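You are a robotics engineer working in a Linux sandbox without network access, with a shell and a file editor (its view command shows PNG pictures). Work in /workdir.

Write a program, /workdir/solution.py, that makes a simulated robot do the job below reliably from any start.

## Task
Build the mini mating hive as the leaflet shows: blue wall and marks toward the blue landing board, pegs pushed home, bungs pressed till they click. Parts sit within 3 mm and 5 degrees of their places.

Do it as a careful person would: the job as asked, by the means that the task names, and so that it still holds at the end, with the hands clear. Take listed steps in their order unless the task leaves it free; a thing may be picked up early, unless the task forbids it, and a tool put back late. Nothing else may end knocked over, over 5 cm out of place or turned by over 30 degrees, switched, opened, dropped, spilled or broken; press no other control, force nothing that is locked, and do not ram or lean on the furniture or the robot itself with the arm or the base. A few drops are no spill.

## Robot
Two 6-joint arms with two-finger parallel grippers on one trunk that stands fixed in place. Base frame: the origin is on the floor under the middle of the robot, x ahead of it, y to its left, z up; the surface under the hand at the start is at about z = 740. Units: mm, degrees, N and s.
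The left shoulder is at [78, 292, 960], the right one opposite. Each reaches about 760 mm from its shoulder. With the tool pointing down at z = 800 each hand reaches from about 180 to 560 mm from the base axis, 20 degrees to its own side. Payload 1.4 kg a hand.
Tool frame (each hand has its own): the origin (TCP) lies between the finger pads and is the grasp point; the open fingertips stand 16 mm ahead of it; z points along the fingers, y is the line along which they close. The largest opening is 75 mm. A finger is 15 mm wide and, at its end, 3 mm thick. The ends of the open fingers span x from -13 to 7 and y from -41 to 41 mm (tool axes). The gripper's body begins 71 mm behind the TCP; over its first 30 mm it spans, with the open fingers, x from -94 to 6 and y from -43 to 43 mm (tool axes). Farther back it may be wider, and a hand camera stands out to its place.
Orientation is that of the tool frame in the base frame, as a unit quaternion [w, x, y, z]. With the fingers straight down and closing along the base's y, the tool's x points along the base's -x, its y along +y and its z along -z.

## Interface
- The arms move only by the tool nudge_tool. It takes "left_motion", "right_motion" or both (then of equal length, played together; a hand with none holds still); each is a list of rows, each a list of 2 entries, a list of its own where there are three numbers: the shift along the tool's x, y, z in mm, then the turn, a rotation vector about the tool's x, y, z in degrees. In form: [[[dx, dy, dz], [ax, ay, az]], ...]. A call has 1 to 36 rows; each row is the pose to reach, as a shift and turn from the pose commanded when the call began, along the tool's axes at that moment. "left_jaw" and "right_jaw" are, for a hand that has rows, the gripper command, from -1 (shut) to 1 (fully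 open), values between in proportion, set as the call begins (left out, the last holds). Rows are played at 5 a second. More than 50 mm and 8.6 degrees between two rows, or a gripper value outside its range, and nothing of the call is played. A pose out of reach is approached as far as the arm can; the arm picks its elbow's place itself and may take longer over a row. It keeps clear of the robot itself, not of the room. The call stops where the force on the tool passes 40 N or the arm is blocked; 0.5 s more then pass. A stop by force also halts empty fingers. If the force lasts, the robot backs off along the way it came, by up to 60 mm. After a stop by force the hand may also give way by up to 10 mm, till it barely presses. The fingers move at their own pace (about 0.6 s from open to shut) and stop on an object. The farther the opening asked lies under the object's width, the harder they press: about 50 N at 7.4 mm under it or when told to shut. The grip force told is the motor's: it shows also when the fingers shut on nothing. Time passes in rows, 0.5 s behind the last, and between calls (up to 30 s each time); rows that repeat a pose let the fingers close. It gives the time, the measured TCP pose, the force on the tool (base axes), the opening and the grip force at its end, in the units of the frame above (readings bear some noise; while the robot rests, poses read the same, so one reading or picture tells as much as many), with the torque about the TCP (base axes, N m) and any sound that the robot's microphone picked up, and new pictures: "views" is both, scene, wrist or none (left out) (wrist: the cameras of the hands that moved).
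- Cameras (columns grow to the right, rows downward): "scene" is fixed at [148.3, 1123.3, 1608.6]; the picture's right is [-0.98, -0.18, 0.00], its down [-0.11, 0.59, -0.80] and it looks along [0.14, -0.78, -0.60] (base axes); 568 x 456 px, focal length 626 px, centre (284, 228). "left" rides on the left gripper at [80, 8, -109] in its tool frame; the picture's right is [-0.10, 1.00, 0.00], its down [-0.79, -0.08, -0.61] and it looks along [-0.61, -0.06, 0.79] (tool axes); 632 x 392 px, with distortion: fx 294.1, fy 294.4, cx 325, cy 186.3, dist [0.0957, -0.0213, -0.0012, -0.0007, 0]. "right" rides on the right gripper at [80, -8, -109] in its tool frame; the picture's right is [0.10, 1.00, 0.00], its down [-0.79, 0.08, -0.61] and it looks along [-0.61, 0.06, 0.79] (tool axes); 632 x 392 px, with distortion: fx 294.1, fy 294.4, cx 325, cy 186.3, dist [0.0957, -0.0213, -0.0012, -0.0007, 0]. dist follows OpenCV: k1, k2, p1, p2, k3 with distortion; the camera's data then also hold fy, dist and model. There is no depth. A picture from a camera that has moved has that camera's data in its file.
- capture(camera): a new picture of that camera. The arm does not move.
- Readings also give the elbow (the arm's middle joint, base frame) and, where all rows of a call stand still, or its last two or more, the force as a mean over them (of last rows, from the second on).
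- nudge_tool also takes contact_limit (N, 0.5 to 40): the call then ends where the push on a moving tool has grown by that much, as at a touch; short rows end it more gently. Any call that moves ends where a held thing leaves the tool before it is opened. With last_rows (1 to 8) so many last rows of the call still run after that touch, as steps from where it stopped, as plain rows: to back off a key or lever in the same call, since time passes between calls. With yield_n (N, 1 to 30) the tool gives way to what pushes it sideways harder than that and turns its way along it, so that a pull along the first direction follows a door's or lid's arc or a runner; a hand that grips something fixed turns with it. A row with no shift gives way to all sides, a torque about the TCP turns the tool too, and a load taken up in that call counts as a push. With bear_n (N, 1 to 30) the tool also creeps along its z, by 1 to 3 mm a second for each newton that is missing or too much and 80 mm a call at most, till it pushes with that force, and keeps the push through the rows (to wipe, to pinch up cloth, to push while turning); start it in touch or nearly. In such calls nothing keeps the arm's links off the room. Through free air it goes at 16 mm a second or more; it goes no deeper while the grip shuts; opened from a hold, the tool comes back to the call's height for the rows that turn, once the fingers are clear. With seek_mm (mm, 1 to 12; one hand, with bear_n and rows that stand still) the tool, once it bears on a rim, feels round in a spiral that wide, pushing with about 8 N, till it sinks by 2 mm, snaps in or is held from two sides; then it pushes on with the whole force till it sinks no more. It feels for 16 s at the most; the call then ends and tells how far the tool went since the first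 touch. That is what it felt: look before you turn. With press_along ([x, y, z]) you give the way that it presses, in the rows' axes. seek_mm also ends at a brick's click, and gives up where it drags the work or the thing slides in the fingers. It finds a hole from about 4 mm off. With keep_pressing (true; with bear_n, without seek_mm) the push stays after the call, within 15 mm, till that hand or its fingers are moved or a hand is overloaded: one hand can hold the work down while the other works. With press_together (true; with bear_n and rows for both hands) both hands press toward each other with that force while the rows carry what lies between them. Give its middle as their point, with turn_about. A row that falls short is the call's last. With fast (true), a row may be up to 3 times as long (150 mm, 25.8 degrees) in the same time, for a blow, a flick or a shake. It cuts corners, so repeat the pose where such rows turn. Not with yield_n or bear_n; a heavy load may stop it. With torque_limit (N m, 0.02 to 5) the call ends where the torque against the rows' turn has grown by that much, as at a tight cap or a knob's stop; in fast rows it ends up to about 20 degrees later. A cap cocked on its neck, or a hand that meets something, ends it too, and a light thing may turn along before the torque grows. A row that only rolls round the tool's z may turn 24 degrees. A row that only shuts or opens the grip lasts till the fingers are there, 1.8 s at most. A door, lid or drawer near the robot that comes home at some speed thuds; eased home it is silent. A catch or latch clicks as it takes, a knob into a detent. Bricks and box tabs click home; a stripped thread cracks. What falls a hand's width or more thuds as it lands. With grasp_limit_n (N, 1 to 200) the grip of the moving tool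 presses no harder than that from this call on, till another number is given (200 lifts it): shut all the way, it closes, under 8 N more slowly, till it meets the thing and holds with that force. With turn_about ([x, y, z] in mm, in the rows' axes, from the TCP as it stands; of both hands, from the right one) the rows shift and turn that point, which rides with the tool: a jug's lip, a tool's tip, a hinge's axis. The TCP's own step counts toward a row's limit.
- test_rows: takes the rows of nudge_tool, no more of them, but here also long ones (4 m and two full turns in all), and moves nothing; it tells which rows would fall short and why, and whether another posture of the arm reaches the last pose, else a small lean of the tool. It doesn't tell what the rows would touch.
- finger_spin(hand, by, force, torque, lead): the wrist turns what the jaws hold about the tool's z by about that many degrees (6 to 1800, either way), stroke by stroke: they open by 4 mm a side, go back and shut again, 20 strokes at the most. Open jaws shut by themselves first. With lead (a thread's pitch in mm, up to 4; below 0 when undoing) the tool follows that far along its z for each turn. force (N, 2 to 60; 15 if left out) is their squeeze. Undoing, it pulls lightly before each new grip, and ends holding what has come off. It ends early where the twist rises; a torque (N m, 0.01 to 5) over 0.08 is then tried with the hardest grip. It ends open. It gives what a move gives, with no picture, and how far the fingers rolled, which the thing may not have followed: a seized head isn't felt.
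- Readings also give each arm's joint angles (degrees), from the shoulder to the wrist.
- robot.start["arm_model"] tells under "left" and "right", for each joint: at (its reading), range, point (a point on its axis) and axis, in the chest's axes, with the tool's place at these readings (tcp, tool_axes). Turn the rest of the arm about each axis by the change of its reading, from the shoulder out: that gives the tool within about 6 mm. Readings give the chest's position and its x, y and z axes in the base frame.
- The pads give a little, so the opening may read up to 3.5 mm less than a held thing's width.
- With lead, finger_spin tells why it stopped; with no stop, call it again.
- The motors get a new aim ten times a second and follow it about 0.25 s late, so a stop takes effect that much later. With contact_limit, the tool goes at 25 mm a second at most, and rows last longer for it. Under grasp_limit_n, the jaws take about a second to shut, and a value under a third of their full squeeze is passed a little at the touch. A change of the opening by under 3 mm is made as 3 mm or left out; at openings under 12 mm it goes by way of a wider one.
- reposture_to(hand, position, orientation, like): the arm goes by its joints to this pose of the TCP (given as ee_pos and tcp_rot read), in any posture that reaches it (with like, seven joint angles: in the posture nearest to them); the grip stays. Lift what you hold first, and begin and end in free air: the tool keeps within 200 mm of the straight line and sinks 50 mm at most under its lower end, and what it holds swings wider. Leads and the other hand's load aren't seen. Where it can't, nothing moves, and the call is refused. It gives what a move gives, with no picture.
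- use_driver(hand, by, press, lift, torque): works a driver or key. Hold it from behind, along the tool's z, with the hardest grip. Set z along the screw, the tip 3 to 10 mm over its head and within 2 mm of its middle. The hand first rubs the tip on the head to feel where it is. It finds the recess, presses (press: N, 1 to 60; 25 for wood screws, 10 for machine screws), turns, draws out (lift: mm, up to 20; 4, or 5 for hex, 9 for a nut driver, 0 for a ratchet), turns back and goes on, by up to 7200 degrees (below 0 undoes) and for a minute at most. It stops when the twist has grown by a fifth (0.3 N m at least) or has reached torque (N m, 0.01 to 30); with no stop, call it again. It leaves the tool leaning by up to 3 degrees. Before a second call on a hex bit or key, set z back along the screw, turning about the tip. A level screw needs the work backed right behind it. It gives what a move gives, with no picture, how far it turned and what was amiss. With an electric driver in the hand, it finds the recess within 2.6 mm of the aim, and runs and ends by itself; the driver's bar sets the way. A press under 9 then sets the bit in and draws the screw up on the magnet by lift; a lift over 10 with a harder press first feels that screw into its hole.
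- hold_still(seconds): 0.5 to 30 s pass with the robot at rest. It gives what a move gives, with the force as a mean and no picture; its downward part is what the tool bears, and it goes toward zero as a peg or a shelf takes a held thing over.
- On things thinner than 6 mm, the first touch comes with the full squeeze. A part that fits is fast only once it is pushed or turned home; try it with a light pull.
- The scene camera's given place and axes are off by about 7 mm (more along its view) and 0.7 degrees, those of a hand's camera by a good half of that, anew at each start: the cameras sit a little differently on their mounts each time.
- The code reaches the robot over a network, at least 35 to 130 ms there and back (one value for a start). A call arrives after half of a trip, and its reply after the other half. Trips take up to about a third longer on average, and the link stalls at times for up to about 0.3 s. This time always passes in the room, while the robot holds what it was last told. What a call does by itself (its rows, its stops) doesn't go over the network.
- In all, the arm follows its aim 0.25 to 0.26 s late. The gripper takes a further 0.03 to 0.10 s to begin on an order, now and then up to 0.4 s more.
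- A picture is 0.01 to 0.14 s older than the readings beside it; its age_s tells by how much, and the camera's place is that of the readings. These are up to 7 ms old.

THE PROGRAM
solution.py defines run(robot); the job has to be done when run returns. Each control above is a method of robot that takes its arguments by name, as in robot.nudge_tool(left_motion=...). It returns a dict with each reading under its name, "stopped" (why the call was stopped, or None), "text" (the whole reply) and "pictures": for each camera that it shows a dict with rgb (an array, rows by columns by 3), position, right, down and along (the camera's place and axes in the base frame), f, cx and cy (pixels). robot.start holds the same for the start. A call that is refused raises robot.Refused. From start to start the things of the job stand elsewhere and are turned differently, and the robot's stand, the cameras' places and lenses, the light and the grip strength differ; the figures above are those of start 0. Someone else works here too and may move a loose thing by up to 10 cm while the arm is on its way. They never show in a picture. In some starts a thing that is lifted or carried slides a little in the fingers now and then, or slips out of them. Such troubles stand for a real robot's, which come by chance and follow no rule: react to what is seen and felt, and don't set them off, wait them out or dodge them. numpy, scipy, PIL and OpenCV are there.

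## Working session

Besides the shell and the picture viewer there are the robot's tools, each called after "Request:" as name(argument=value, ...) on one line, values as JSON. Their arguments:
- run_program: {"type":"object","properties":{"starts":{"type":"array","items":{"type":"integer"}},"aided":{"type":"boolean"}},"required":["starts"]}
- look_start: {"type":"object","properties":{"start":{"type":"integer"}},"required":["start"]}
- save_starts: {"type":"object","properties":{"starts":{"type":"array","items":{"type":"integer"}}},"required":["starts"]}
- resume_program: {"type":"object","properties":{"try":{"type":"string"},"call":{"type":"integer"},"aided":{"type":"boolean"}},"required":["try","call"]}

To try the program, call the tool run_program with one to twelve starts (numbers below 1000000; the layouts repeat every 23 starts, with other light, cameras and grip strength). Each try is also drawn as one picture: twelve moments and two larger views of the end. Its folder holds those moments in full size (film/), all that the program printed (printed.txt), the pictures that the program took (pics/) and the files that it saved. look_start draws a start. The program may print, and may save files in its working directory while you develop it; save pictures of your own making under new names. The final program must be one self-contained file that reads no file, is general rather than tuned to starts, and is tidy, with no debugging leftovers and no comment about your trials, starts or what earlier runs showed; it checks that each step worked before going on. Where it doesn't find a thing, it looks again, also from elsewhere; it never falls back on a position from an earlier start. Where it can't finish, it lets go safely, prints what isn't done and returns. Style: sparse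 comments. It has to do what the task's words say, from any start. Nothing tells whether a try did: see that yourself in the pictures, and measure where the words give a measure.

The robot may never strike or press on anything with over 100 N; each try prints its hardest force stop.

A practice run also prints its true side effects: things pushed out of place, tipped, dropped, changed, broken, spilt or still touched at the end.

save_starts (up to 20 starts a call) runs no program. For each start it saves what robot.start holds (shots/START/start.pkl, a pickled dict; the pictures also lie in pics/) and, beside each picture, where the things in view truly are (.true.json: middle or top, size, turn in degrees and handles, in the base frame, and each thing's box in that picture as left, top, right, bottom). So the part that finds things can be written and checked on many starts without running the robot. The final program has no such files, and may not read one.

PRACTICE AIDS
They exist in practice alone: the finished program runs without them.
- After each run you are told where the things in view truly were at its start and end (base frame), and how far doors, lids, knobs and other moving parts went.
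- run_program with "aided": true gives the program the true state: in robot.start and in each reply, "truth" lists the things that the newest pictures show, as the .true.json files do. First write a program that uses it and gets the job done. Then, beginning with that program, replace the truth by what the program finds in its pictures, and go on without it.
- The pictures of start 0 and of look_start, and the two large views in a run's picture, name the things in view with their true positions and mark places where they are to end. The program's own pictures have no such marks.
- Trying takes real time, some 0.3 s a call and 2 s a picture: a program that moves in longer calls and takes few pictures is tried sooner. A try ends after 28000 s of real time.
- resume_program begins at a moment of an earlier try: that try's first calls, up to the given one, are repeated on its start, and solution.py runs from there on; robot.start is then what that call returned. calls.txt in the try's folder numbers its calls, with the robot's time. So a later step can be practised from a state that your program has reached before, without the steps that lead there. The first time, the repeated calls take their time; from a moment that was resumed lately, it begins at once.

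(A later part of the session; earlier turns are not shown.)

```bash
cd /workdir && cat src/c_parts.py src/g_space.py
```

```text
PLY, BURNT, RACK, PINE = (228, 200, 170), (45, 30, 22), (185, 130, 85), (235, 220, 175)
BLUE, GREEN, ORANGE, YELLOW, WHITE = (60, 120, 200), (50, 125, 60), (190, 100, 25), (230, 200, 55), (215, 213, 210)
RED, BRICK, STEEL, GLASS, BLACK, WAX = (205, 50, 48), (195, 90, 60), (100, 100, 102), (112, 110, 102), (38, 38, 40), (180, 140, 35)
PRINT, GREY = (205, 200, 195), (90, 90, 91)
NOTCHES = (-75, -41, -7, 27)
COLLARS = ((-58, 0), (74, 30))


def floor_shape():
    slots = [rect(x0, x1, y - 2.8, y + 2.8) for x0, x1 in ((-78.4, -41.6), (8.6, 31.4)) for y in (60, -60)]
    outline, shape = rect(-125, 125, -85, 85), Shape()
    shape.prism("z", 10, 15, outline, PLY, BURNT, slots + [rect(-74.8, 26.8, -35.8, 35.8), rect(58.25, 98.75, -41.75, 41.75)])
    shape.prism("z", 0, 10, outline, PLY, BURNT, slots + [rect(-66, 18, -27, 27)])
    for x0, x1, top in ((-125, -74.8, 15), (-74.8, -66, 10), (18, 26.8, 10), (26.8, 58, 15), (58, 99, 10), (99, 125, 15)):
        shape.block(x0, x1, -42, 42, 0, top)
    for s in (1, -1):
        shape.block(-125, 125, s * 35.8, s * 85, 0, 15).block(-66, 18, s * 27, s * 35.8, 0, 10)
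    return shape.box(-150, -125, -45, 45, 0, 15, BLUE, BURNT).done()


def cut(x, half, z0, z1, flare, depth):
    """Outline of a slot from its mouth at z0 to z1, from low x to high x."""
    neck = z0 + np.sign(z1 - z0) * depth
    return [(x - half - flare, z0), (x - half, neck), (x - half, z1), (x + half, z1), (x + half, neck), (x + half + flare, z0)]


def long_wall_shape():
    notches = [p for x in NOTCHES for p in cut(x, 6.45, 114, 106.5, 1.8, 3.5)]
    slots = [cut(x, 2.8, 114, 63.6, 2.4, 4) for x in (-102.5, 54.5, 102.5)]
    tabs = [p for x, w in ((20, 11), (-60, 18)) for p in ((x + w, 14), (x + w, 4), (x + w - 3, 0), (x - w + 3, 0), (x - w, 4), (x - w, 14))]
    outline = [(-118, 14), (-118, 114), *slots[0], *notches, *slots[1], *slots[2], (118, 114), (118, 14), *tabs]
    shape = Shape().prism("y", -2.5, 2.5, outline, PLY, BURNT).block(-118, 118, -2.5, 2.5, 14, 106.5)
    for x0, x1 in ((-118, -81.5), (33.5, 118)):
        shape.block(x0, x1, -2.5, 2.5, 106.5, 114)
    for x in NOTCHES[:3]:
        shape.block(x + 6.5, x + 27.5, -2.5, 2.5, 106.5, 114).grip("x")
    shape.block(-78, -42, -2.5, 2.5, 0, 14).grip("x").block(9, 31, -2.5, 2.5, 0, 14).grip("x")
    return shape.grip("y", -118, 118, -2.5, 2.5, 14, 110).done()


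def cross_wall_outline(middle):
    return [(-75.5, 100), (-75.5, 0), *cut(-60, 2.8, 0, 50, 1.5, 5), *middle, *cut(60, 2.8, 0, 50, 1.5, 5), (75.5, 0), (75.5, 100)]


def end_wall_shape(colour):
    outline = cross_wall_outline([(-11.8, 0), (-11.8, 16.2), (11.8, 16.2), (11.8, 0)]) + mirrored([(14, 100), (14, 119), (11, 123)])
    shape = Shape().prism("y", -2.5, 2.5, outline, colour, BURNT, [rect(-5.7, 5.7, 107.4, 114.6)])
    for s in (1, -1):
        guide = [(s * x, y) for x, y in ((23.3, -2.5), (29, -2.5), (29, -9.5), (16, -9.5), (16, -7.8), (23.3, -7.8))]
        shape.prism("z", 0, 50, guide, PLY)
    shape.block(-75.5, 75.5, -2.5, 2.5, 0, 100).grip("y").block(-14, 14, -2.5, 2.5, 100, 123).grip("xy")
    return shape.block(-29, 29, -9.5, -2.5, 0, 50).done()


def partition_shape():
    gaps = [rect(s * 4, s * 44, z - 2.5, z + 2.5) for s in (1, -1) for z in (63.4, 73.6, 83.8)]
    return Shape().prism("y", -2.5, 2.5, cross_wall_outline([]), ORANGE, BURNT, gaps).block(-75.5, 75.5, -2.5, 2.5, 0, 100).grip("y").done(HALF_TURN)


def screen_shape():
    gaps = [rect(x - 1.35, x + 1.35, s * 8, s * 26) for x in range(-39, 40, 6) for s in (1, -1)]
    shape = Shape().prism("z", 0, 3.4, rect(-50, 50, -35, 35), STEEL, holes=gaps).block(-50, 50, -35, 35, 0, 3.4).grip("z")
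    return shape.box(-25, 25, -3.8, 3.8, 3.4, 20, STEEL).grip("y").done(HALF_TURN)


def cup_shape():
    shape = Shape().prism("z", 0, 97, rect(-40.2, 40.2, -18.8, 18.8), WHITE, holes=[rect(-38.3, 38.3, -16.6, 16.6)], top=rect(-40.7, 40.7, -19.1, 19.1))
    for s in (1, -1):
        shape.block(s * 38.4, s * 41, -19.5, 19.5, 0, 97).grip("x").block(-41, 41, s * 16.9, s * 19.5, 0, 97).grip("y")
    return shape.block(-41, 41, -19.5, 19.5, 0, 3.4).grip("y", -41, 41, -19.5, 19.5, 0, 97).done(HALF_TURN)


def ladder_shape():
    gaps = [rect(s * 5, s * 25, z - 1.4, z + 1.4) for s in (1, -1) for z in range(14, 87, 9)]
    shape = Shape().box(-36.1, 36.1, -15.1, 15.1, 0, 3.4, BLACK).grip("y").prism("y", -2, 2, rect(-33.9, 33.9, 3.4, 99), BLACK, holes=gaps)
    return shape.block(-34, 34, -2, 2, 3.4, 99).grip("y").done(HALF_TURN)


def frame_shape():
    shape = Shape().box(-56.5, 56.5, -9, 9, 64, 76, PINE).grip("yz").box(-45, 45, -8, 8, 0, 5.7, PINE).box(-45, 45, -1, 1, 5.7, 64, WAX)
    for s in (1, -1):
        shape.box(s * 56.5, s * 65.5, -6, 6, 69, 76, PINE).box(s * 45, s * 51, -8, 8, 0, 64, PINE).grip("xy")
    return shape.done(HALF_TURN)


def slide_shape(colour):
    vents = [rect(-11, 11, z - 2, z + 2) for z in (6.1, 12.6)] if colour == YELLOW else []
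    shape = Shape().prism("y", -1.5, 1.5, mirrored([(17.7, 0), (20, 3), (20, 96)]), colour, holes=vents).block(-20, 20, -1.5, 1.5, 0, 96).grip("xy")
    return shape.box(-6.9, 6.9, -18.4, -1.5, 72.5, 95.7, colour).grip("x").done()


def top_plate(length, width, thickness, face, edge, holes):
    slots = [rect(x - 3.2, x + 3.2, -14.7, 14.7) for x in (-102.5, 102.5)]
    shape = Shape().prism("z", 0, thickness, rect(-length, length, -width, width), face, edge, slots + holes)
    return shape.block(-length, length, -width, width, 0, thickness).mark("z", thickness, 1, ring(-92, -45, 15, 6), BLUE)


def cover_shape():
    shape = top_plate(113, 67.5, 3, GLASS, GLASS, [])
    for x, y in COLLARS:
        shape.prism("z", 3, 23, ring(x, y, 14.1), WHITE, GLASS, [ring(x, y, 10.4)]).block(x - 14, x + 14, y - 14, y + 14, 3, 23).grip("xy")
    return shape.done()


def lid_shape():
    return top_plate(125, 75, 5, PLY, BURNT, [ring(x, y, 15.6) for x, y in COLLARS]).box(-21.6, 27.6, -7.5, 7.5, 5, 26.6, BRICK).grip("xy").done()


def peg_shape():
    shape = Shape().prism("z", 0, 4.9, [(0, -5), (16, -5), (24.4, -3), (24.4, 3), (16, 5), (0, 5)], BRICK).block(0, 24.4, -5, 5, 0, 5).grip("yz")
    return shape.box(-15.6, 0, -10, 10, 0, 19.7, BRICK).grip("xyz").done()


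def bung_shape():
    shape = Shape().prism("z", 0, 14.5, ring(0, 0, 16.5), RED).prism("z", -12, 0, ring(0, 0, 8.7), RED, top=ring(0, 0, 10.2))
    return shape.block(-16.5, 16.5, -16.5, 16.5, 0, 14.5).grip("x").block(-9.4, 9.4, -9.4, 9.4, -12, 0).grip("x").done(range(0, 360, 18))


def small_rack_shape():
    shape = Shape().box(-24, 140, -44, 44, 0, 10, RACK).block(40, 76, -44, 44, 10, 25)
    for y, s in itertools.product((26, -20), (1, -1)):
        shape.box(-17, 17, y + s * 3.8, y + s * 9, 10, 50, RACK)
    return shape.prism("z", 10, 25, rect(40, 76, -44, 44), RACK, holes=[rect(47.5, 68.5, y - 10.5, y + 10.5) for y in (23, -23)]).done()


def rack_shape(length, rim, pitch, count, post):
    shape, (x0, x1, y0, y1, top) = Shape().box(-length, length, -rim, (count - 1) * pitch + rim, 0, 10, RACK), post
    for k, sx, sy in itertools.product(range(count), (1, -1), (1, -1)):
        shape.box(sx * x0, sx * x1, k * pitch + sy * y0, k * pitch + sy * y1, 10, top, RACK)
    return shape.done()


def leaflet_shape():
    return Shape().prism("y", 0, 3, rect(-210, 210, 0, 297), PRINT).block(-210, 210, 0, 60, 0, 297).done()


def room_shape(table):
    """What surrounds a table with this outline, and the robot's own plate and shoulders."""
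    shape = Shape().prism("z", TABLE_Z - 3, TABLE_Z - 2, rect(-900, 2500, -2500, 2500), GREY, holes=[table])
    shape.box(-160, 163, -440, 440, 790, 857, GREY).block(10, 110, 250, 350, 857, 1000).block(10, 110, -350, -250, 857, 1000)
    return shape.block(0, 1200, -1200, 1200, TABLE_Z - 200, TABLE_Z).done()

# ---------------------------------------------------------------- room to move (boxes: their poses and half sizes)

MM_PER_DEGREE = np.array([8, 8, 7, 4, 3.5, 2.5])
LINK_BLOCKS = {1: extent(-42, 42, -45, 45, 140, 300), 2: extent(-42, 245, -42, 42, -38, 95), 3: extent(-75, 75, -42, 42, -110, 40)}
HAND_BLOCKS = np.array([extent(-97, 9, -47, 47, -104, -64), extent(-82, -6, -38, 38, -170, -104),
                        extent(-6, 62, -24, 24, -160, -104), extent(58, 104, -28, 28, -142, -90)])


def finger_blocks():
    z, back, _, outer = np.array(FINGER[::-1]).T
    cuts = [16, 11, 4, -8, -18, -28, -38, -70]
    return np.array([extent(np.interp(low, z, back), 6.5, 0, np.interp(low, z, outer), low, high) for high, low in zip(cuts, cuts[1:])])


FINGER_BLOCKS = finger_blocks()


def placed(T, blocks):
    boxes = np.repeat(T[..., None, :, :], blocks.shape[-2], -3)
    boxes[..., :3, 3] += (T[..., None, :3, :3] @ blocks[..., :3, None])[..., 0]
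    return boxes, np.broadcast_to(blocks[..., 3:], boxes.shape[:-2] + (3,))


def joined(boxes):
    return np.concatenate([T for T, _ in boxes], -3), np.concatenate([half for _, half in boxes], -2)


def hand_boxes(T, opening):
    finger = FINGER_BLOCKS + np.asarray(opening)[..., None, None] * [0, .5, 0, 0, 0, 0]
    return joined([placed(T, finger), placed(T, finger * [1, -1, 1, 1, 1, 1]), placed(T, HAND_BLOCKS)])


def arm_boxes(arm, q, opening, load=None):
    """Boxes of an arm at these motor angles; load is (shape, its pose in the tool)."""
    frames = [arm.base() @ frame for frame in links(arm.side, arm.true_angles(q, 0))]
    boxes = [hand_boxes(frames[6], opening)] + [placed(frames[k], block[None]) for k, block in LINK_BLOCKS.items()]
    return joined(boxes + ([placed(frames[6] @ load[1], load[0].blocks)] if load else []))


def separation(A, a, B, b):
    """The widest gap between pairs of boxes along any separating axis; negative where they overlap."""
    M = inv(A) @ B
    R, Q, t, i, j = M[:, :3, :3], abs(M[:, :3, :3]), M[:, :3, 3:], [1, 2, 0], [2, 0, 1]
    a, b = a[:, :, None], b[:, None, :]
    faces_a = abs(t) - a - (Q * b).sum(2, keepdims=True)
    faces_b = abs((t * R).sum(1, keepdims=True)) - b - (Q * a).sum(1, keepdims=True)
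    edges = abs(t[:, j] * R[:, i] - t[:, i] * R[:, j]) - a[:, i] * Q[:, j] - a[:, j] * Q[:, i] - b[:, :, i] * Q[:, :, j] - b[:, :, j] * Q[:, :, i]
    edges = np.where(Q < .999, edges / np.sqrt(np.maximum(1 - Q * Q, 1e-3)), -1e3)
    return np.maximum(np.maximum(faces_a, faces_b), edges).max((1, 2), initial=-1e3)


def clearance(movers, obstacles, reach=30.):
    """For each row of moving boxes the least gap to the obstacles, up to the reach."""
    (A, a), (B, b), result = movers, obstacles, np.full(len(movers[0]), float(reach))
    span = (abs(B[:, :3, :3]) @ b[..., None])[..., 0] + reach
    for first in range(0, len(A), 200):
        T, half = A[first:first + 200].reshape(-1, 4, 4), a[first:first + 200].reshape(-1, 3)
        size = (abs(T[:, :3, :3]) @ half[..., None])[..., 0]
        low, high = T[:, :3, 3] - size, T[:, :3, 3] + size
        near = np.flatnonzero(((B[:, :3, 3] + span > np.fmin.reduce(low)) & (B[:, :3, 3] - span < np.fmax.reduce(high))).all(1))
        touching = True
        for k in range(3):
            touching = touching & (B[near, k, 3] + span[near, k] > low[:, k, None]) & (B[near, k, 3] - span[near, k] < high[:, k, None])
        i, j = np.nonzero(touching)
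        np.minimum.at(result, first + i // A.shape[1], separation(T[i], half[i], B[near[j]], b[near[j]]))
    return result


def strain(q):
    """How awkward a posture is; infinite where the arm cannot hold it."""
    spare = np.minimum(q - np.maximum(Q_MIN, [-120, -45, 26, -90, 20, -120]), np.minimum(Q_MAX, [120, 120, 170, 90, 160, 120]) - q)
    cost = (np.maximum(1 - spare / [20, 20, 25, 8, 25, 15], 0) ** 2).sum(-1) + (abs(q[..., 4] - 90) / 70) ** 2
    return np.where((spare > .5).all(-1), cost, np.inf)


def find_path(side, start, goal, room):
    """Postures from start to goal between which straight moves keep clear; room gives the clearance of postures."""
    ends = np.array([start, goal])
    cramped = room(ends)

    def free(q):
        ramps = .7 * cramped - 1 + margin / 120 * cdist(q * MM_PER_DEGREE, ends * MM_PER_DEGREE)
        return room(q) >= np.minimum(ramps.min(1), margin)

    def passable(a, b):
        q = np.linspace(a, b, int(norm((a - b) * MM_PER_DEGREE) / 14) + 3)[1:-1]
        return free(q[len(q) // 6::len(q) // 3 + 1]).all() and free(q).all()

    for count, margin in ((150, 22), (400, 20), (600, 13)):
        if passable(start, goal):
            return ends
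        along, size = np.clip(rng.uniform(-.5, 1.5, (count, 1)), 0, 1), rng.uniform(0, count / 250, (count, 1))
        Ts = forward(side, start + along * (goal - start))
        Ts[:, :3, 3] += rng.normal(size=(count, 3)) * 60 * size + rng.uniform(10, 180, (count, 1)) * UP
        nodes = inverse(side, Ts) + rng.normal(size=(count, 6)) * [4, 4, 6, 14, 12, 18] * size
        nodes[:, 3] = np.minimum(nodes[:, 3], 84)
        nodes = nodes[strain(nodes) < 3]
        nodes = np.vstack([ends, nodes[free(nodes)]])
        lengths, proven = cdist(nodes * MM_PER_DEGREE, nodes * MM_PER_DEGREE) ** 1.15 + 150, set()
        for _ in range(count):
            previous, path = dijkstra(lengths, indices=0, return_predecessors=True)[1], [1]
            if previous[1] < 0:
                break
            while path[0]:
                path.insert(0, previous[path[0]])
            for a, b in zip(path, path[1:]):
                if (a, b) not in proven and not passable(nodes[a], nodes[b]):
                    lengths[a, b] = lengths[b, a] = 0
                    break
                proven.add((a, b))
            else:
                return nodes[path]
    return None


# ---------------------------------------------------------------- grasps

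PAD = np.array([(x, 0, z) for z in np.arange(15, -14, -2.) for x in np.arange(5.5, -26, -2) if x > -5.8 - .75 * (16 - z)])
HAND_CORNERS = np.array([(6.5, 0, 16), (-9, 0, 16), (-97, 47, -64), (9, 47, -64), (104, 28, -90)]).T
FINGER_PLAY, HOVER = 9.5, 55.


def backed(distance):
    return pose([0, 0, -distance])


@functools.lru_cache(None)
def grasps_of(shape):
    """Tool poses in the part's frame, with the width they pinch and a cost for how badly they hold."""
    poses, widths, costs = [], [], []
    for (axis, block), angle, flip in itertools.product(shape.grips, range(0, 360, 15), (1, -1)):
        centre, half, y = block[:3], block[3:], np.eye(3)[axis] * flip
        z = rot(np.eye(3)[axis] * angle) @ np.eye(3)[axis - 1]
        x = np.cross(y, z)
        across = abs(x) @ half
        for offset in np.linspace(-across, across, 2 * int(np.clip(across / 3.5, 2, 7)) + 1)[1:-1]:
            line = centre + offset * x + np.arange(-150, 150.)[:, None] * z
            inside = line[(abs(line - centre) <= half + .01).all(1)]
            for depth in [d for d in (4, 8, 12, 17, 25) if d < len(inside) + 6 and (d > 4 or len(inside) < 8 or half[axis] > 8)]:
                T = pose(inside[0] + (depth - 16) * z, np.c_[x, y, z])
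                touch = apply(T, PAD)
                touch = touch[(abs(touch - centre) <= half + .01).all(1)]
                if len(touch) >= 7:
                    lever = norm(touch.mean(0) - shape.weight_centre)
                    poses.append(T)
                    widths.append(2 * half[axis])
                    costs.append(14 / len(touch) + 2 / norm(touch.std(0)) + (lever / 70) ** 2 + .15 * (angle % 90 > 0))
    poses, widths, costs = np.array(poses), np.array(widths), np.array(costs)
    room = np.min([clearance(hand_boxes(poses @ backed(d), widths + FINGER_PLAY), placed(np.eye(4), shape.blocks), 3) for d in (0, 15, 35)], 0)
    keep = (room > 1.2) & (costs < 5)
    return poses[keep], widths[keep], costs[keep]


def reach_costs(hand, tools, widths, out):
    """The strain of holding a part with the tool at these poses, of backing off, and of moving the part by out."""
    x, y, z, height = (tools[..., 2, k, None] for k in range(4))
    lowest = (height + x * HAND_CORNERS[0] + z * HAND_CORNERS[2] - abs(y) * np.maximum(HAND_CORNERS[1], (widths[:, None] + FINGER_PLAY) / 2 + 3)).min(-1)
    costs, chosen = np.full(lowest.shape, np.inf), (lowest > TABLE_Z + .8) & (z[..., 0] < .5)
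    costs[chosen] = strain(hand.angles_for(tools[chosen]))
    chosen = np.isfinite(costs)
    costs[chosen] += (strain(hand.angles_for(tools[chosen] @ backed(HOVER))) + strain(hand.angles_for(pose(out) @ tools[chosen]))) / 3
    return costs


def crowding(hand, tools, widths, out, obstacles):
    """A cost for how little room the hand has at these poses and on its ways to them."""
    room = np.full(len(tools), 8.)
    for ahead, back, extra in ((0, 0, 0), (0, 18, 1), (0, HOVER, 6), (.4, 0, 1), (1, 0, 3)):
        alive = np.flatnonzero(room > .8)
        q = hand.angles_for(pose(ahead * np.asarray(out)) @ tools[alive] @ backed(back))
        room[alive] = np.minimum(room[alive], clearance(arm_boxes(hand, q, widths[alive] + FINGER_PLAY), obstacles, 8 + extra) - extra)
    return np.where(room > .8, 3 / np.maximum(room, .8) - .375, np.inf)


def hold_costs(hand, Ts, poses, widths, out, obstacles, extra=0):
    """For each grasp the least cost over these alternative poses of the part, and which pose has it."""
    tools = Ts[:, None] @ poses
    costs = reach_costs(hand, tools, widths, out) + np.reshape(extra, (-1, 1))
    i, j = np.nonzero(np.isfinite(costs))
    costs[i, j] += crowding(hand, tools[i, j], widths[j], out, obstacles)
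    return costs.min(0), costs.argmin(0)
```

```bash
cd /workdir && cat src/a_geom.py src/b_shape.py src/d_view.py
```

```text
"""Builds the mini mating hive with two arms and their hand cameras."""
import collections
import functools
import itertools

import cv2
import numpy as np
from scipy.sparse.csgraph import dijkstra
from scipy.spatial import ConvexHull
from scipy.spatial.distance import cdist
from scipy.spatial.transform import Rotation

cv2.setNumThreads(1)

# ---------------------------------------------------------------- geometry (mm, degrees)

RAD = np.pi / 180
TABLE_Z = 740.
NEWTON_PER_MM3 = 6e-6
UP = np.array([0., 0., 1.])
norm = np.linalg.norm


def unit(v):
    return np.asarray(v, float) / (norm(v) + 1e-12)


def skew(v):
    return np.array([[0, -v[2], v[1]], [v[2], 0, -v[0]], [-v[1], v[0], 0]])


def rot(v):
    return cv2.Rodrigues(np.array(v, float) * RAD)[0]


def rotvec(R):
    return Rotation.from_matrix(R).as_rotvec(degrees=True)


def rx(a):
    return rot([a, 0, 0])


def ry(a):
    return rot([0, a, 0])


def rz(a):
    return rot([0, 0, a])


def pose(p=(0, 0, 0), R=None):
    T = np.eye(4)
    T[:3, 3] = p
    if R is not None:
        T[:3, :3] = R
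    return T


def inv(T):
    out = np.zeros_like(T)
    out[..., :3, :3] = np.swapaxes(T[..., :3, :3], -1, -2)
    out[..., :3, 3] = -(out[..., :3, :3] @ T[..., :3, 3:])[..., 0]
    out[..., 3, 3] = 1
    return out


def apply(T, points):
    return np.asarray(points) @ T[:3, :3].T + T[:3, 3]


def twist(x):
    return pose(x[:3], rot(x[3:]))


def untwist(T):
    return np.r_[T[:3, 3], rotvec(T[:3, :3])]


def adjoint(T):
    A = np.zeros((6, 6))
    A[:3, :3] = A[3:, 3:] = T[:3, :3]
    A[:3, 3:] = skew(T[:3, 3]) @ T[:3, :3] * RAD
    return A


def gap(A, B):
    d = untwist(inv(A) @ B)
    return norm(d[:3]), norm(d[3:])


def blend(A, B, share):
    return A @ twist(untwist(inv(A) @ B) * share)


def heading(v):
    return np.arctan2(v[1], v[0]) / RAD


def quaternion_matrix(q):
    return Rotation.from_quat([q[1], q[2], q[3], q[0]]).as_matrix()


# ---------------------------------------------------------------- kinematics (side: left 1, right -1)

DOWN = np.diag([-1., 1., -1.])
Q_MIN = np.array([-148., -88, 2, -88, 2, -118])
Q_MAX = np.array([173., 118, 175, 88, 178, 118])
UPPER_ARM, FOREARM, FOREARM_ANGLE = 264., np.hypot(245, 60), heading([245, 60])
JOINT_AXES = [2, 1, 1, 1, 0, 2]
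TOOL = pose([-44, 0, -166.3], DOWN)


def joint_signs(side):
    return np.array([-side, 1, 1, 1, side, side])


def links(side, q):
    """Frames of the six links and the tool, for one posture or an array of them."""
    angles = (np.asarray(q, float) - [0, 0, 90, 90, 90, 0]) * joint_signs(side) * RAD
    shifts = [(60, 300 * side, 960), (20, 0, 0), (0, 0, UPPER_ARM), (245, 0, 60), (0, 0, -74), (0, 0, 0)]
    frames, T = [], np.eye(4)
    for j, (axis, shift) in enumerate(zip(JOINT_AXES, shifts)):
        step = np.empty(angles.shape[:-1] + (4, 4))
        step[...] = pose(shift)
        a, b = (axis + 1) % 3, (axis + 2) % 3
        step[..., a, a] = step[..., b, b] = np.cos(angles[..., j])
        step[..., b, a] = np.sin(angles[..., j])
        step[..., a, b] = -step[..., b, a]
        T = T @ step
        frames.append(T)
    return frames + [T @ TOOL]


def forward(side, q):
    return links(side, q)[-1]


def inverse(side, T):
    """Joint angles for one tool pose or an array of them; NaN where the arm is too short."""
    R = T[..., :3, :3]
    wrist = T[..., :3, 3] - 166.3 * R[..., 2] - 44 * R[..., 0] - [60, 300 * side, 960]
    turn = np.arctan2(wrist[..., 1], wrist[..., 0])
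    c, s = np.cos(turn)[..., None], np.sin(turn)[..., None]
    M = R @ DOWN
    ahead, across = c * M[..., 0, :] + s * M[..., 1, :], c * M[..., 1, :] - s * M[..., 0, :]
    roll = -np.arcsin(np.clip(across[..., 2], -1, 1))
    pitch = np.arctan2(ahead[..., 2], M[..., 2, 2])
    spin = np.arctan2(across[..., 0], across[..., 1])
    x = np.hypot(wrist[..., 0], wrist[..., 1]) - 20 + 74 * np.sin(pitch)
    z = wrist[..., 2] + 74 * np.cos(pitch)
    with np.errstate(invalid="ignore"):
        bend = np.arccos((x * x + z * z - UPPER_ARM ** 2 - FOREARM ** 2) / (2 * UPPER_ARM * FOREARM))
    shoulder = (np.arctan2(x, z) - np.arctan2(FOREARM * np.sin(bend), UPPER_ARM + FOREARM * np.cos(bend))) / RAD
    elbow = bend / RAD + FOREARM_ANGLE
    return np.stack([-side * turn / RAD, shoulder, elbow, pitch / RAD + 180 - shoulder - elbow,
                     90 + side * roll / RAD, side * spin / RAD], -1)


def joint_twists(side, q):
    """World twist for one degree of each joint, as columns."""
    frames = np.array(links(side, q)[:6])
    axes = frames[range(6), :3, JOINT_AXES] * joint_signs(side)[:, None]
    return np.vstack([np.cross(frames[:, :3, 3], axes).T * RAD, axes.T])


def camera_mount(side):
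    right, along = unit([-.0972 * side, .9953, 0]), np.array([-.6096, -.0595 * side, .7905])
    along = unit(along - right * (right @ along))
    return pose([80.1, 8.1 * side, -108.7], np.c_[right, np.cross(along, right), along])


# ---------------------------------------------------------------- shapes

AXIS_ORDER = {"z": [0, 1, 2], "y": [0, 2, 1], "x": [2, 0, 1]}
HALF_TURN = (0, 180)


def rect(x0, x1, y0, y1):
    return [(x0, y0), (x1, y0), (x1, y1), (x0, y1)]


def ring(x, y, radius, n=20, start=0):
    return [(x + radius * np.cos(a), y + radius * np.sin(a)) for a in (start + np.arange(n) * 360 / n) * RAD]


def mirrored(half):
    return half + [(-a, b) for a, b in half[::-1]]


def extent(x0, x1, y0, y1, z0, z1):
    return np.array([x0 + x1, y0 + y1, z0 + z1, abs(x1 - x0), abs(y1 - y0), abs(z1 - z0)]) / 2


class Shape:
    """Coloured faces for the cameras, a few blocks for collision tests and places to pinch."""

    def __init__(self, outline_only=False):
        self.vertices, self.faces, self.edges, self.blocks, self.grips = [], [], [], [], []
        self.outline_only = outline_only

    def add_loop(self, points, height, axis):
        first = len(self.vertices)
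        self.vertices += [np.array([a, b, height], float)[AXIS_ORDER[axis]] for a, b in points]
        return list(range(first, len(self.vertices)))

    def add_face(self, loops, normal, colour, lift=0.):
        self.faces.append((loops, normal, colour, lift))
        return len(self.faces) - 1

    def prism(self, axis, h0, h1, outline, cap, side=None, holes=(), top=None):
        order, lower, upper = AXIS_ORDER[axis], [], []
        bottom_face, top_face = self.add_face(lower, -UP[order], cap), self.add_face(upper, UP[order], cap)
        for k, points in enumerate([outline, *holes]):
            a, b = self.add_loop(points, h0, axis), self.add_loop(top if top and not k else points, h1, axis)
            lower.append(a)
            upper.append(b)
            P, V, walls = np.array(points, float), self.vertices, []
            outward = np.sign(np.sum(P[:, 0] * np.roll(P[:, 1], -1) - P[:, 1] * np.roll(P[:, 0], -1))) * (-1 if k else 1)
            for i in range(len(P)):
                j = (i + 1) % len(P)
                normal = unit(skew(V[a[j]] - V[a[i]]) @ (V[b[i]] - V[a[i]]))
                normal *= outward * np.sign(normal @ np.array([P[j, 1] - P[i, 1], P[i, 0] - P[j, 0], 0])[order])
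                walls.append(self.add_face([[a[i], a[j], b[j], b[i]]], normal, side or cap))
                self.edges += [(a[i], a[j], bottom_face, walls[i]), (b[i], b[j], top_face, walls[i])]
            self.edges += [(a[i], b[i], walls[i - 1], walls[i]) for i in range(len(P))]
        return self

    def block(self, x0, x1, y0, y1, z0, z1):
        self.blocks.append(extent(x0, x1, y0, y1, z0, z1))
        return self

    def grip(self, axes, *bounds):
        """The last block, or one with these bounds, can be pinched along these axes."""
        self.grips += [("xyz".index(axis), extent(*bounds) if bounds else self.blocks[-1]) for axis in axes]
        return self

    def box(self, x0, x1, y0, y1, z0, z1, cap, side=None):
        return self.prism("z", z0, z1, rect(x0, x1, y0, y1), cap, side).block(x0, x1, y0, y1, z0, z1)

    def mark(self, axis, height, sign, points, colour):
        loop = self.add_loop(points, height, axis)
        face = self.add_face([loop], sign * UP[AXIS_ORDER[axis]], colour, .2)
        self.edges += [(loop[i - 1], loop[i], face, face) for i in range(len(loop))]
        return self

    def done(self, turns=(0,)):
        """The shape looks the same after these turns about its z."""
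        self.turns = np.array([pose(R=rz(a)) for a in turns])
        self.vertices, self.edges, self.blocks = np.array(self.vertices), np.array(self.edges), np.array(self.blocks)
        self.normals, self.colours, self.lifts = (np.array([f[k] for f in self.faces], float) for k in (1, 2, 3))
        self.anchors = self.vertices[[f[0][0][0] for f in self.faces]]
        self.corners = np.concatenate([f[0][0] for f in self.faces])
        self.first_corners = np.cumsum([0] + [len(f[0][0]) for f in self.faces[:-1]])
        a, b = self.edges[:, 2], self.edges[:, 3]
        self.rounded = ((self.normals[a] * self.normals[b]).sum(1) > .9) & (a != b)
        self.centre = (self.vertices.min(0) + self.vertices.max(0)) / 2
        self.radius = norm(self.vertices - self.centre, axis=1).max()
        weights = 8 * self.blocks[:, 3:].prod(1) * NEWTON_PER_MM3
        self.weight, self.weight_centre = weights.sum(), np.average(self.blocks[:, :3], 0, weights)
        return self

    def rests(self):
        """Poses in which it lies on the table, each with the angle at which it would tip, steadiest first."""
        hull, found = ConvexHull(self.vertices), []
        for down, offset in zip(hull.equations[:, :3], hull.equations[:, 3]):
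            if all(T[2, :3] @ down > -.995 for T, _ in found):
                R = Rotation.align_vectors([-UP], [down])[0].as_matrix()
                foot = (self.vertices[self.vertices @ down + offset > -.3] - self.weight_centre) @ R.T
                margin = cv2.pointPolygonTest(cv2.convexHull(foot[:, :2].astype(np.float32)), (0, 0), True)
                found.append((pose((TABLE_Z - offset) * UP - R @ self.weight_centre * [1, 1, 0], R), heading([-foot[0, 2], margin])))
        return sorted([rest for rest in found if rest[1] > 5], key=lambda rest: -rest[1])


TABLE, DARK = (128, 82, 55), (45, 43, 44)
# z, back x, inner y, outer y
FINGER = [(16, -5.8, 0, 3.1), (-8.3, -24, 0, 6.8), (-37.2, -50.9, 2, 18.6), (-48.8, -80, 2.5, 23.5), (-62.4, -88, 2.5, 23.6)]


def gripper_shape(side, opening):
    shape, half = Shape(outline_only=True), opening / 2
    for sign in (1, -1):
        cuts = [rect(6.5, back, sign * (half + inner), sign * (half + outer)) for _, back, inner, outer in FINGER]
        for k in range(len(FINGER) - 1):
            shape.prism("z", FINGER[k + 1][0], FINGER[k][0], cuts[k + 1], DARK, top=cuts[k])
    shape.box(-6.5, 6.5, side * (half - 35.1), side * (half + 23.6), -69.7, -62.9, DARK)
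    shape.box(-60, 6.5, side * (half + 2.5), side * (half + 23.6), -69.7, -62.4, DARK)
    return shape.box(-85, -3, -38.6, 38.6, -100, -68.5, DARK).done()


# ---------------------------------------------------------------- pictures

NEAR = 25.


def features(rgb):
    total = rgb.sum(-1, keepdims=True)
    return np.concatenate([2.2 * np.sqrt(total / 765 + .01), -3 * np.diff(rgb, axis=-1) / (total + 45)], -1).astype(np.float32)


def sample(image, uv):
    uv = np.asarray(uv, np.float32)
    return cv2.remap(image, uv[..., 0], uv[..., 1], cv2.INTER_LINEAR, borderMode=cv2.BORDER_REPLICATE)


class Edges:
    """Points along the visible edges of a shape, with the colours expected on their two sides."""

    def __init__(self, **columns):
        self.__dict__.update(columns)

    def only(self, keep):
        return Edges(**{name: column[keep] for name, column in self.__dict__.items()})

    def __len__(self):
        return len(self.points)


class View:
    """An undistorted picture. Shapes are given to it as (shape, pose in the camera's frame)."""

    def __init__(self, picture, arm=None, postures=()):
        self.arm, self.postures = arm, postures
        self.h, self.w = picture["rgb"].shape[:2]
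        self.f, self.c = picture["f"], np.array([picture["cx"], picture["cy"]])
        lens = np.array([[self.f, 0, self.c[0]], [0, picture.get("fy", self.f), self.c[1]], [0, 0, 1]])
        ideal = np.array([[self.f, 0, self.c[0]], [0, self.f, self.c[1]], [0, 0, 1]])
        distortion = np.array(picture.get("dist", np.zeros(5)), float)
        mx, my = cv2.initUndistortRectifyMap(lens, distortion, None, ideal, (self.w, self.h), cv2.CV_32FC1)
        self.rgb = cv2.remap(picture["rgb"], mx, my, cv2.INTER_CUBIC, borderMode=cv2.BORDER_REPLICATE)
        self.valid = (mx > 1) & (mx < self.w - 2) & (my > 1) & (my < self.h - 2)
        self.behind_hand = np.arange(self.h)[:, None] > self.c[1] + .42 * self.f
        U, _, V = np.linalg.svd(np.c_[picture["right"], picture["down"], picture["along"]])
        self.camera = pose(picture["position"], U @ V)

    @property
    @functools.lru_cache(1)
    def light(self):
        return cv2.GaussianBlur(cv2.LUT(self.rgb, (255 * np.linspace(0, 1, 256) ** 2.2).astype(np.float32)), (0, 0), .6)

    def pixels(self, P):
        return P[..., :2] / np.maximum(P[..., 2:], 1) * self.f + self.c

    def rays(self, uv):
        uv = np.asarray(uv, float)
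        return np.concatenate([(uv - self.c) / self.f, np.ones(uv.shape[:-1] + (1,))], -1)

    def may_show(self, shape, T):
        x, y, z = apply(T, shape.centre)
        return abs(x) < 1.1 * z + 1.5 * shape.radius and abs(y) < .7 * z + 1.25 * shape.radius

    def clipped(self, loop):
        kept = []
        for a, b in zip(loop, np.roll(loop, -1, 0)):
            kept += [a] * bool(a[2] > NEAR)
            if (a[2] > NEAR) != (b[2] > NEAR):
                kept.append(a + (b - a) * (NEAR - a[2]) / (b[2] - a[2]))
        return np.round(self.pixels(np.reshape(kept, (-1, 3))) * 16).astype(np.int32)

    def render(self, items):
        """Inverse depth and face number of each pixel."""
        depth, face = np.zeros((self.h, self.w), np.float32), np.full((self.h, self.w), -1, np.int32)
        xs = ((np.arange(self.w) - self.c[0]) / self.f).astype(np.float32)
        ys = ((np.arange(self.h) - self.c[1]) / self.f).astype(np.float32)[:, None]
        first = 0
        for shape, T in items:
            P, N = apply(T, shape.vertices), shape.normals @ T[:3, :3].T
            offset = (N * apply(T, shape.anchors)).sum(1) + shape.lifts
            fixed = np.round(np.clip(self.pixels(P), -20000, 20000) * 16).astype(np.int32)
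            low = np.maximum(np.minimum.reduceat(fixed[shape.corners], shape.first_corners) // 16, 0)
            high = np.minimum(np.maximum.reduceat(fixed[shape.corners], shape.first_corners) // 16 + 2, (self.w, self.h))
            nearest, farthest = (f.reduceat(P[shape.corners, 2], shape.first_corners) for f in (np.minimum, np.maximum))
            low[nearest < NEAR], high[nearest < NEAR] = 0, (self.w, self.h)
            for k in np.flatnonzero((offset < -.3) & (high > low).all(1) & (farthest > NEAR)).tolist():
                (x0, y0), (x1, y1) = low[k].tolist(), high[k].tolist()
                loops = [fixed[loop] if nearest[k] >= NEAR else self.clipped(P[loop]) for loop in shape.faces[k][0]]
                mask = cv2.fillPoly(np.zeros((y1 - y0, x1 - x0), np.uint8), [p for p in loops if len(p)], 1, shift=4, offset=(-16 * x0, -16 * y0))
                a, b, c = (N[k] / offset[k]).tolist()
                plane = np.minimum(a * xs[x0:x1] + (b * ys[y0:y1] + c), 1 / (max(float(nearest[k]), NEAR) - .5))
                mask = mask.view(bool) & (plane > depth[y0:y1, x0:x1])
                np.copyto(depth[y0:y1, x0:x1], plane, where=mask)
                np.copyto(face[y0:y1, x0:x1], first + k, where=mask)
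            first += len(shape.faces)
        return depth, face

    def edges(self, items, wanted, up, spacing=4.):
        _, face = self.render(items)
        normals = np.vstack([s.normals @ T[:3, :3].T for s, T in items] + [up])
        offsets = (normals * np.vstack([apply(T, s.anchors) for s, T in items] + [-1e6 * up])).sum(1)
        colours = np.vstack([s.colours for s, _ in items] + [TABLE])
        looks = features(colours * (.74 + .26 * normals @ up)[:, None])
        first, found = np.cumsum([0] + [len(s.faces) for s, _ in items]), []
        for k in wanted:
            shape, T = items[k]
            P, E = apply(T, shape.vertices), shape.edges
            front = offsets[first[k]:first[k + 1]] < 0
            shown = np.where(shape.rounded, front[E[:, 2]] ^ front[E[:, 3]], front[E[:, 2]] | front[E[:, 3]])
            index = np.flatnonzero(shown & (P[E[:, :2], 2] > 12).all(1))
            along = self.pixels(P[E[index, 1]]) - self.pixels(P[E[index, 0]])
            length = norm(along, axis=1) + 1e-9
            count = np.where(length > 1.5, np.clip(np.round(length / spacing), 1, 200), 0).astype(int)
            j = np.repeat(np.arange(len(index)), count)
            share = (np.arange(len(j)) - np.repeat(np.cumsum(count) - count, count) + .5) / count[j]
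            points = shape.vertices[E[index[j], 0]] * (1 - share[:, None]) + shape.vertices[E[index[j], 1]] * share[:, None]
            e = Edges(points=points, uv=self.pixels(apply(T, points)), index=index[j], share=share,
                      normal=(along / length[:, None])[j, ::-1] * [1, -1])
            e = e.only(((e.uv > 4) & (e.uv < (self.w - 5, self.h - 5))).all(1))
            Q, clear, own, beside = apply(T, e.points), np.ones(len(e), bool), np.zeros(len(e), bool), []
            for step in (-1.7, 1.7):
                x, y = np.round(e.uv + step * e.normal).astype(int).T
                i = face[y, x]
                adjacent = (i[:, None] == first[k] + E[e.index, 2:]).any(1)
                height = (normals[i] * Q).sum(1) - offsets[i]
                own |= adjacent | ((abs(height) < 1.5) & (i >= first[k]) & (i < first[k + 1]))
                clear &= self.valid[y, x] & (adjacent | (height > -.6))
                beside.append(i)
            a, b = beside
            alike, step = (colours[a] == colours[b]).all(1), looks[b] - looks[a]
            size = norm(step, axis=1)
            e.step = step / (size[:, None] + 1e-6) * np.where(alike, abs((normals[a] - normals[b]) @ up) > .6, size > .25)[:, None]
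            e.inside = np.stack([(i >= first[k]) & (i < first[k + 1]) for i in beside], 1)
            flat = ((normals[a] * normals[b]).sum(1) > .9) | shape.outline_only
            found.append(e.only(clear & own & ~(alike & flat)))
        return found

    def scan(self, e, reach):
        """Across each edge point: offsets, how well the colour step there fits, and where steps peak."""
        offsets = np.arange(-reach - 1.5, reach + 1.6, .5)
        line = e.uv[:, None] + offsets[None, :, None] * e.normal[:, None]
        light = sum(sample(self.light, line + s * (e.normal[:, None, ::-1] * [1, -1])) for s in (-1.2, 0, 1.2)) / 3
        slope = norm(light[:, 4:] - light[:, :-4], axis=2)
        look = features(255 * (light / 255) ** (1 / 2.2))
        step = (look[:, 4:] - look[:, :-4])[:, 1:-1]
        fit = np.where(e.step.any(1)[:, None], np.maximum((step * e.step[:, None]).sum(2), 0), .6 * norm(step, axis=2))
        a, b, c = slope[:, :-2], slope[:, 1:-1], slope[:, 2:]
        peak = (b >= a) & (b > c) & (fit > .05)
        return offsets[3:-3] + .25 * np.clip((a - c) / np.minimum(a - 2 * b + c, -1e-6), -1, 1), peak * fit / (fit + .25)

    def jacobian(self, e, T):
        """Pixel motion across the edges for a twist of the shape in its own frame."""
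        Q = apply(T, e.points)
        G = np.c_[e.normal, -(e.normal * Q[:, :2]).sum(1) / Q[:, 2]] * (self.f / Q[:, 2:]) @ T[:3, :3]
        return np.c_[G, np.cross(e.points, G) * RAD]


def nearest_steps(scan, expected, spread):
    places, strength = scan
    score = strength * np.exp(-.5 * ((places - expected[:, None]) / np.reshape(spread, (-1, 1))) ** 2)
    rows, best = np.arange(len(places)), score.argmax(1)
    return places[rows, best], np.where(score[rows, best] > .01, strength[rows, best], 0)
```

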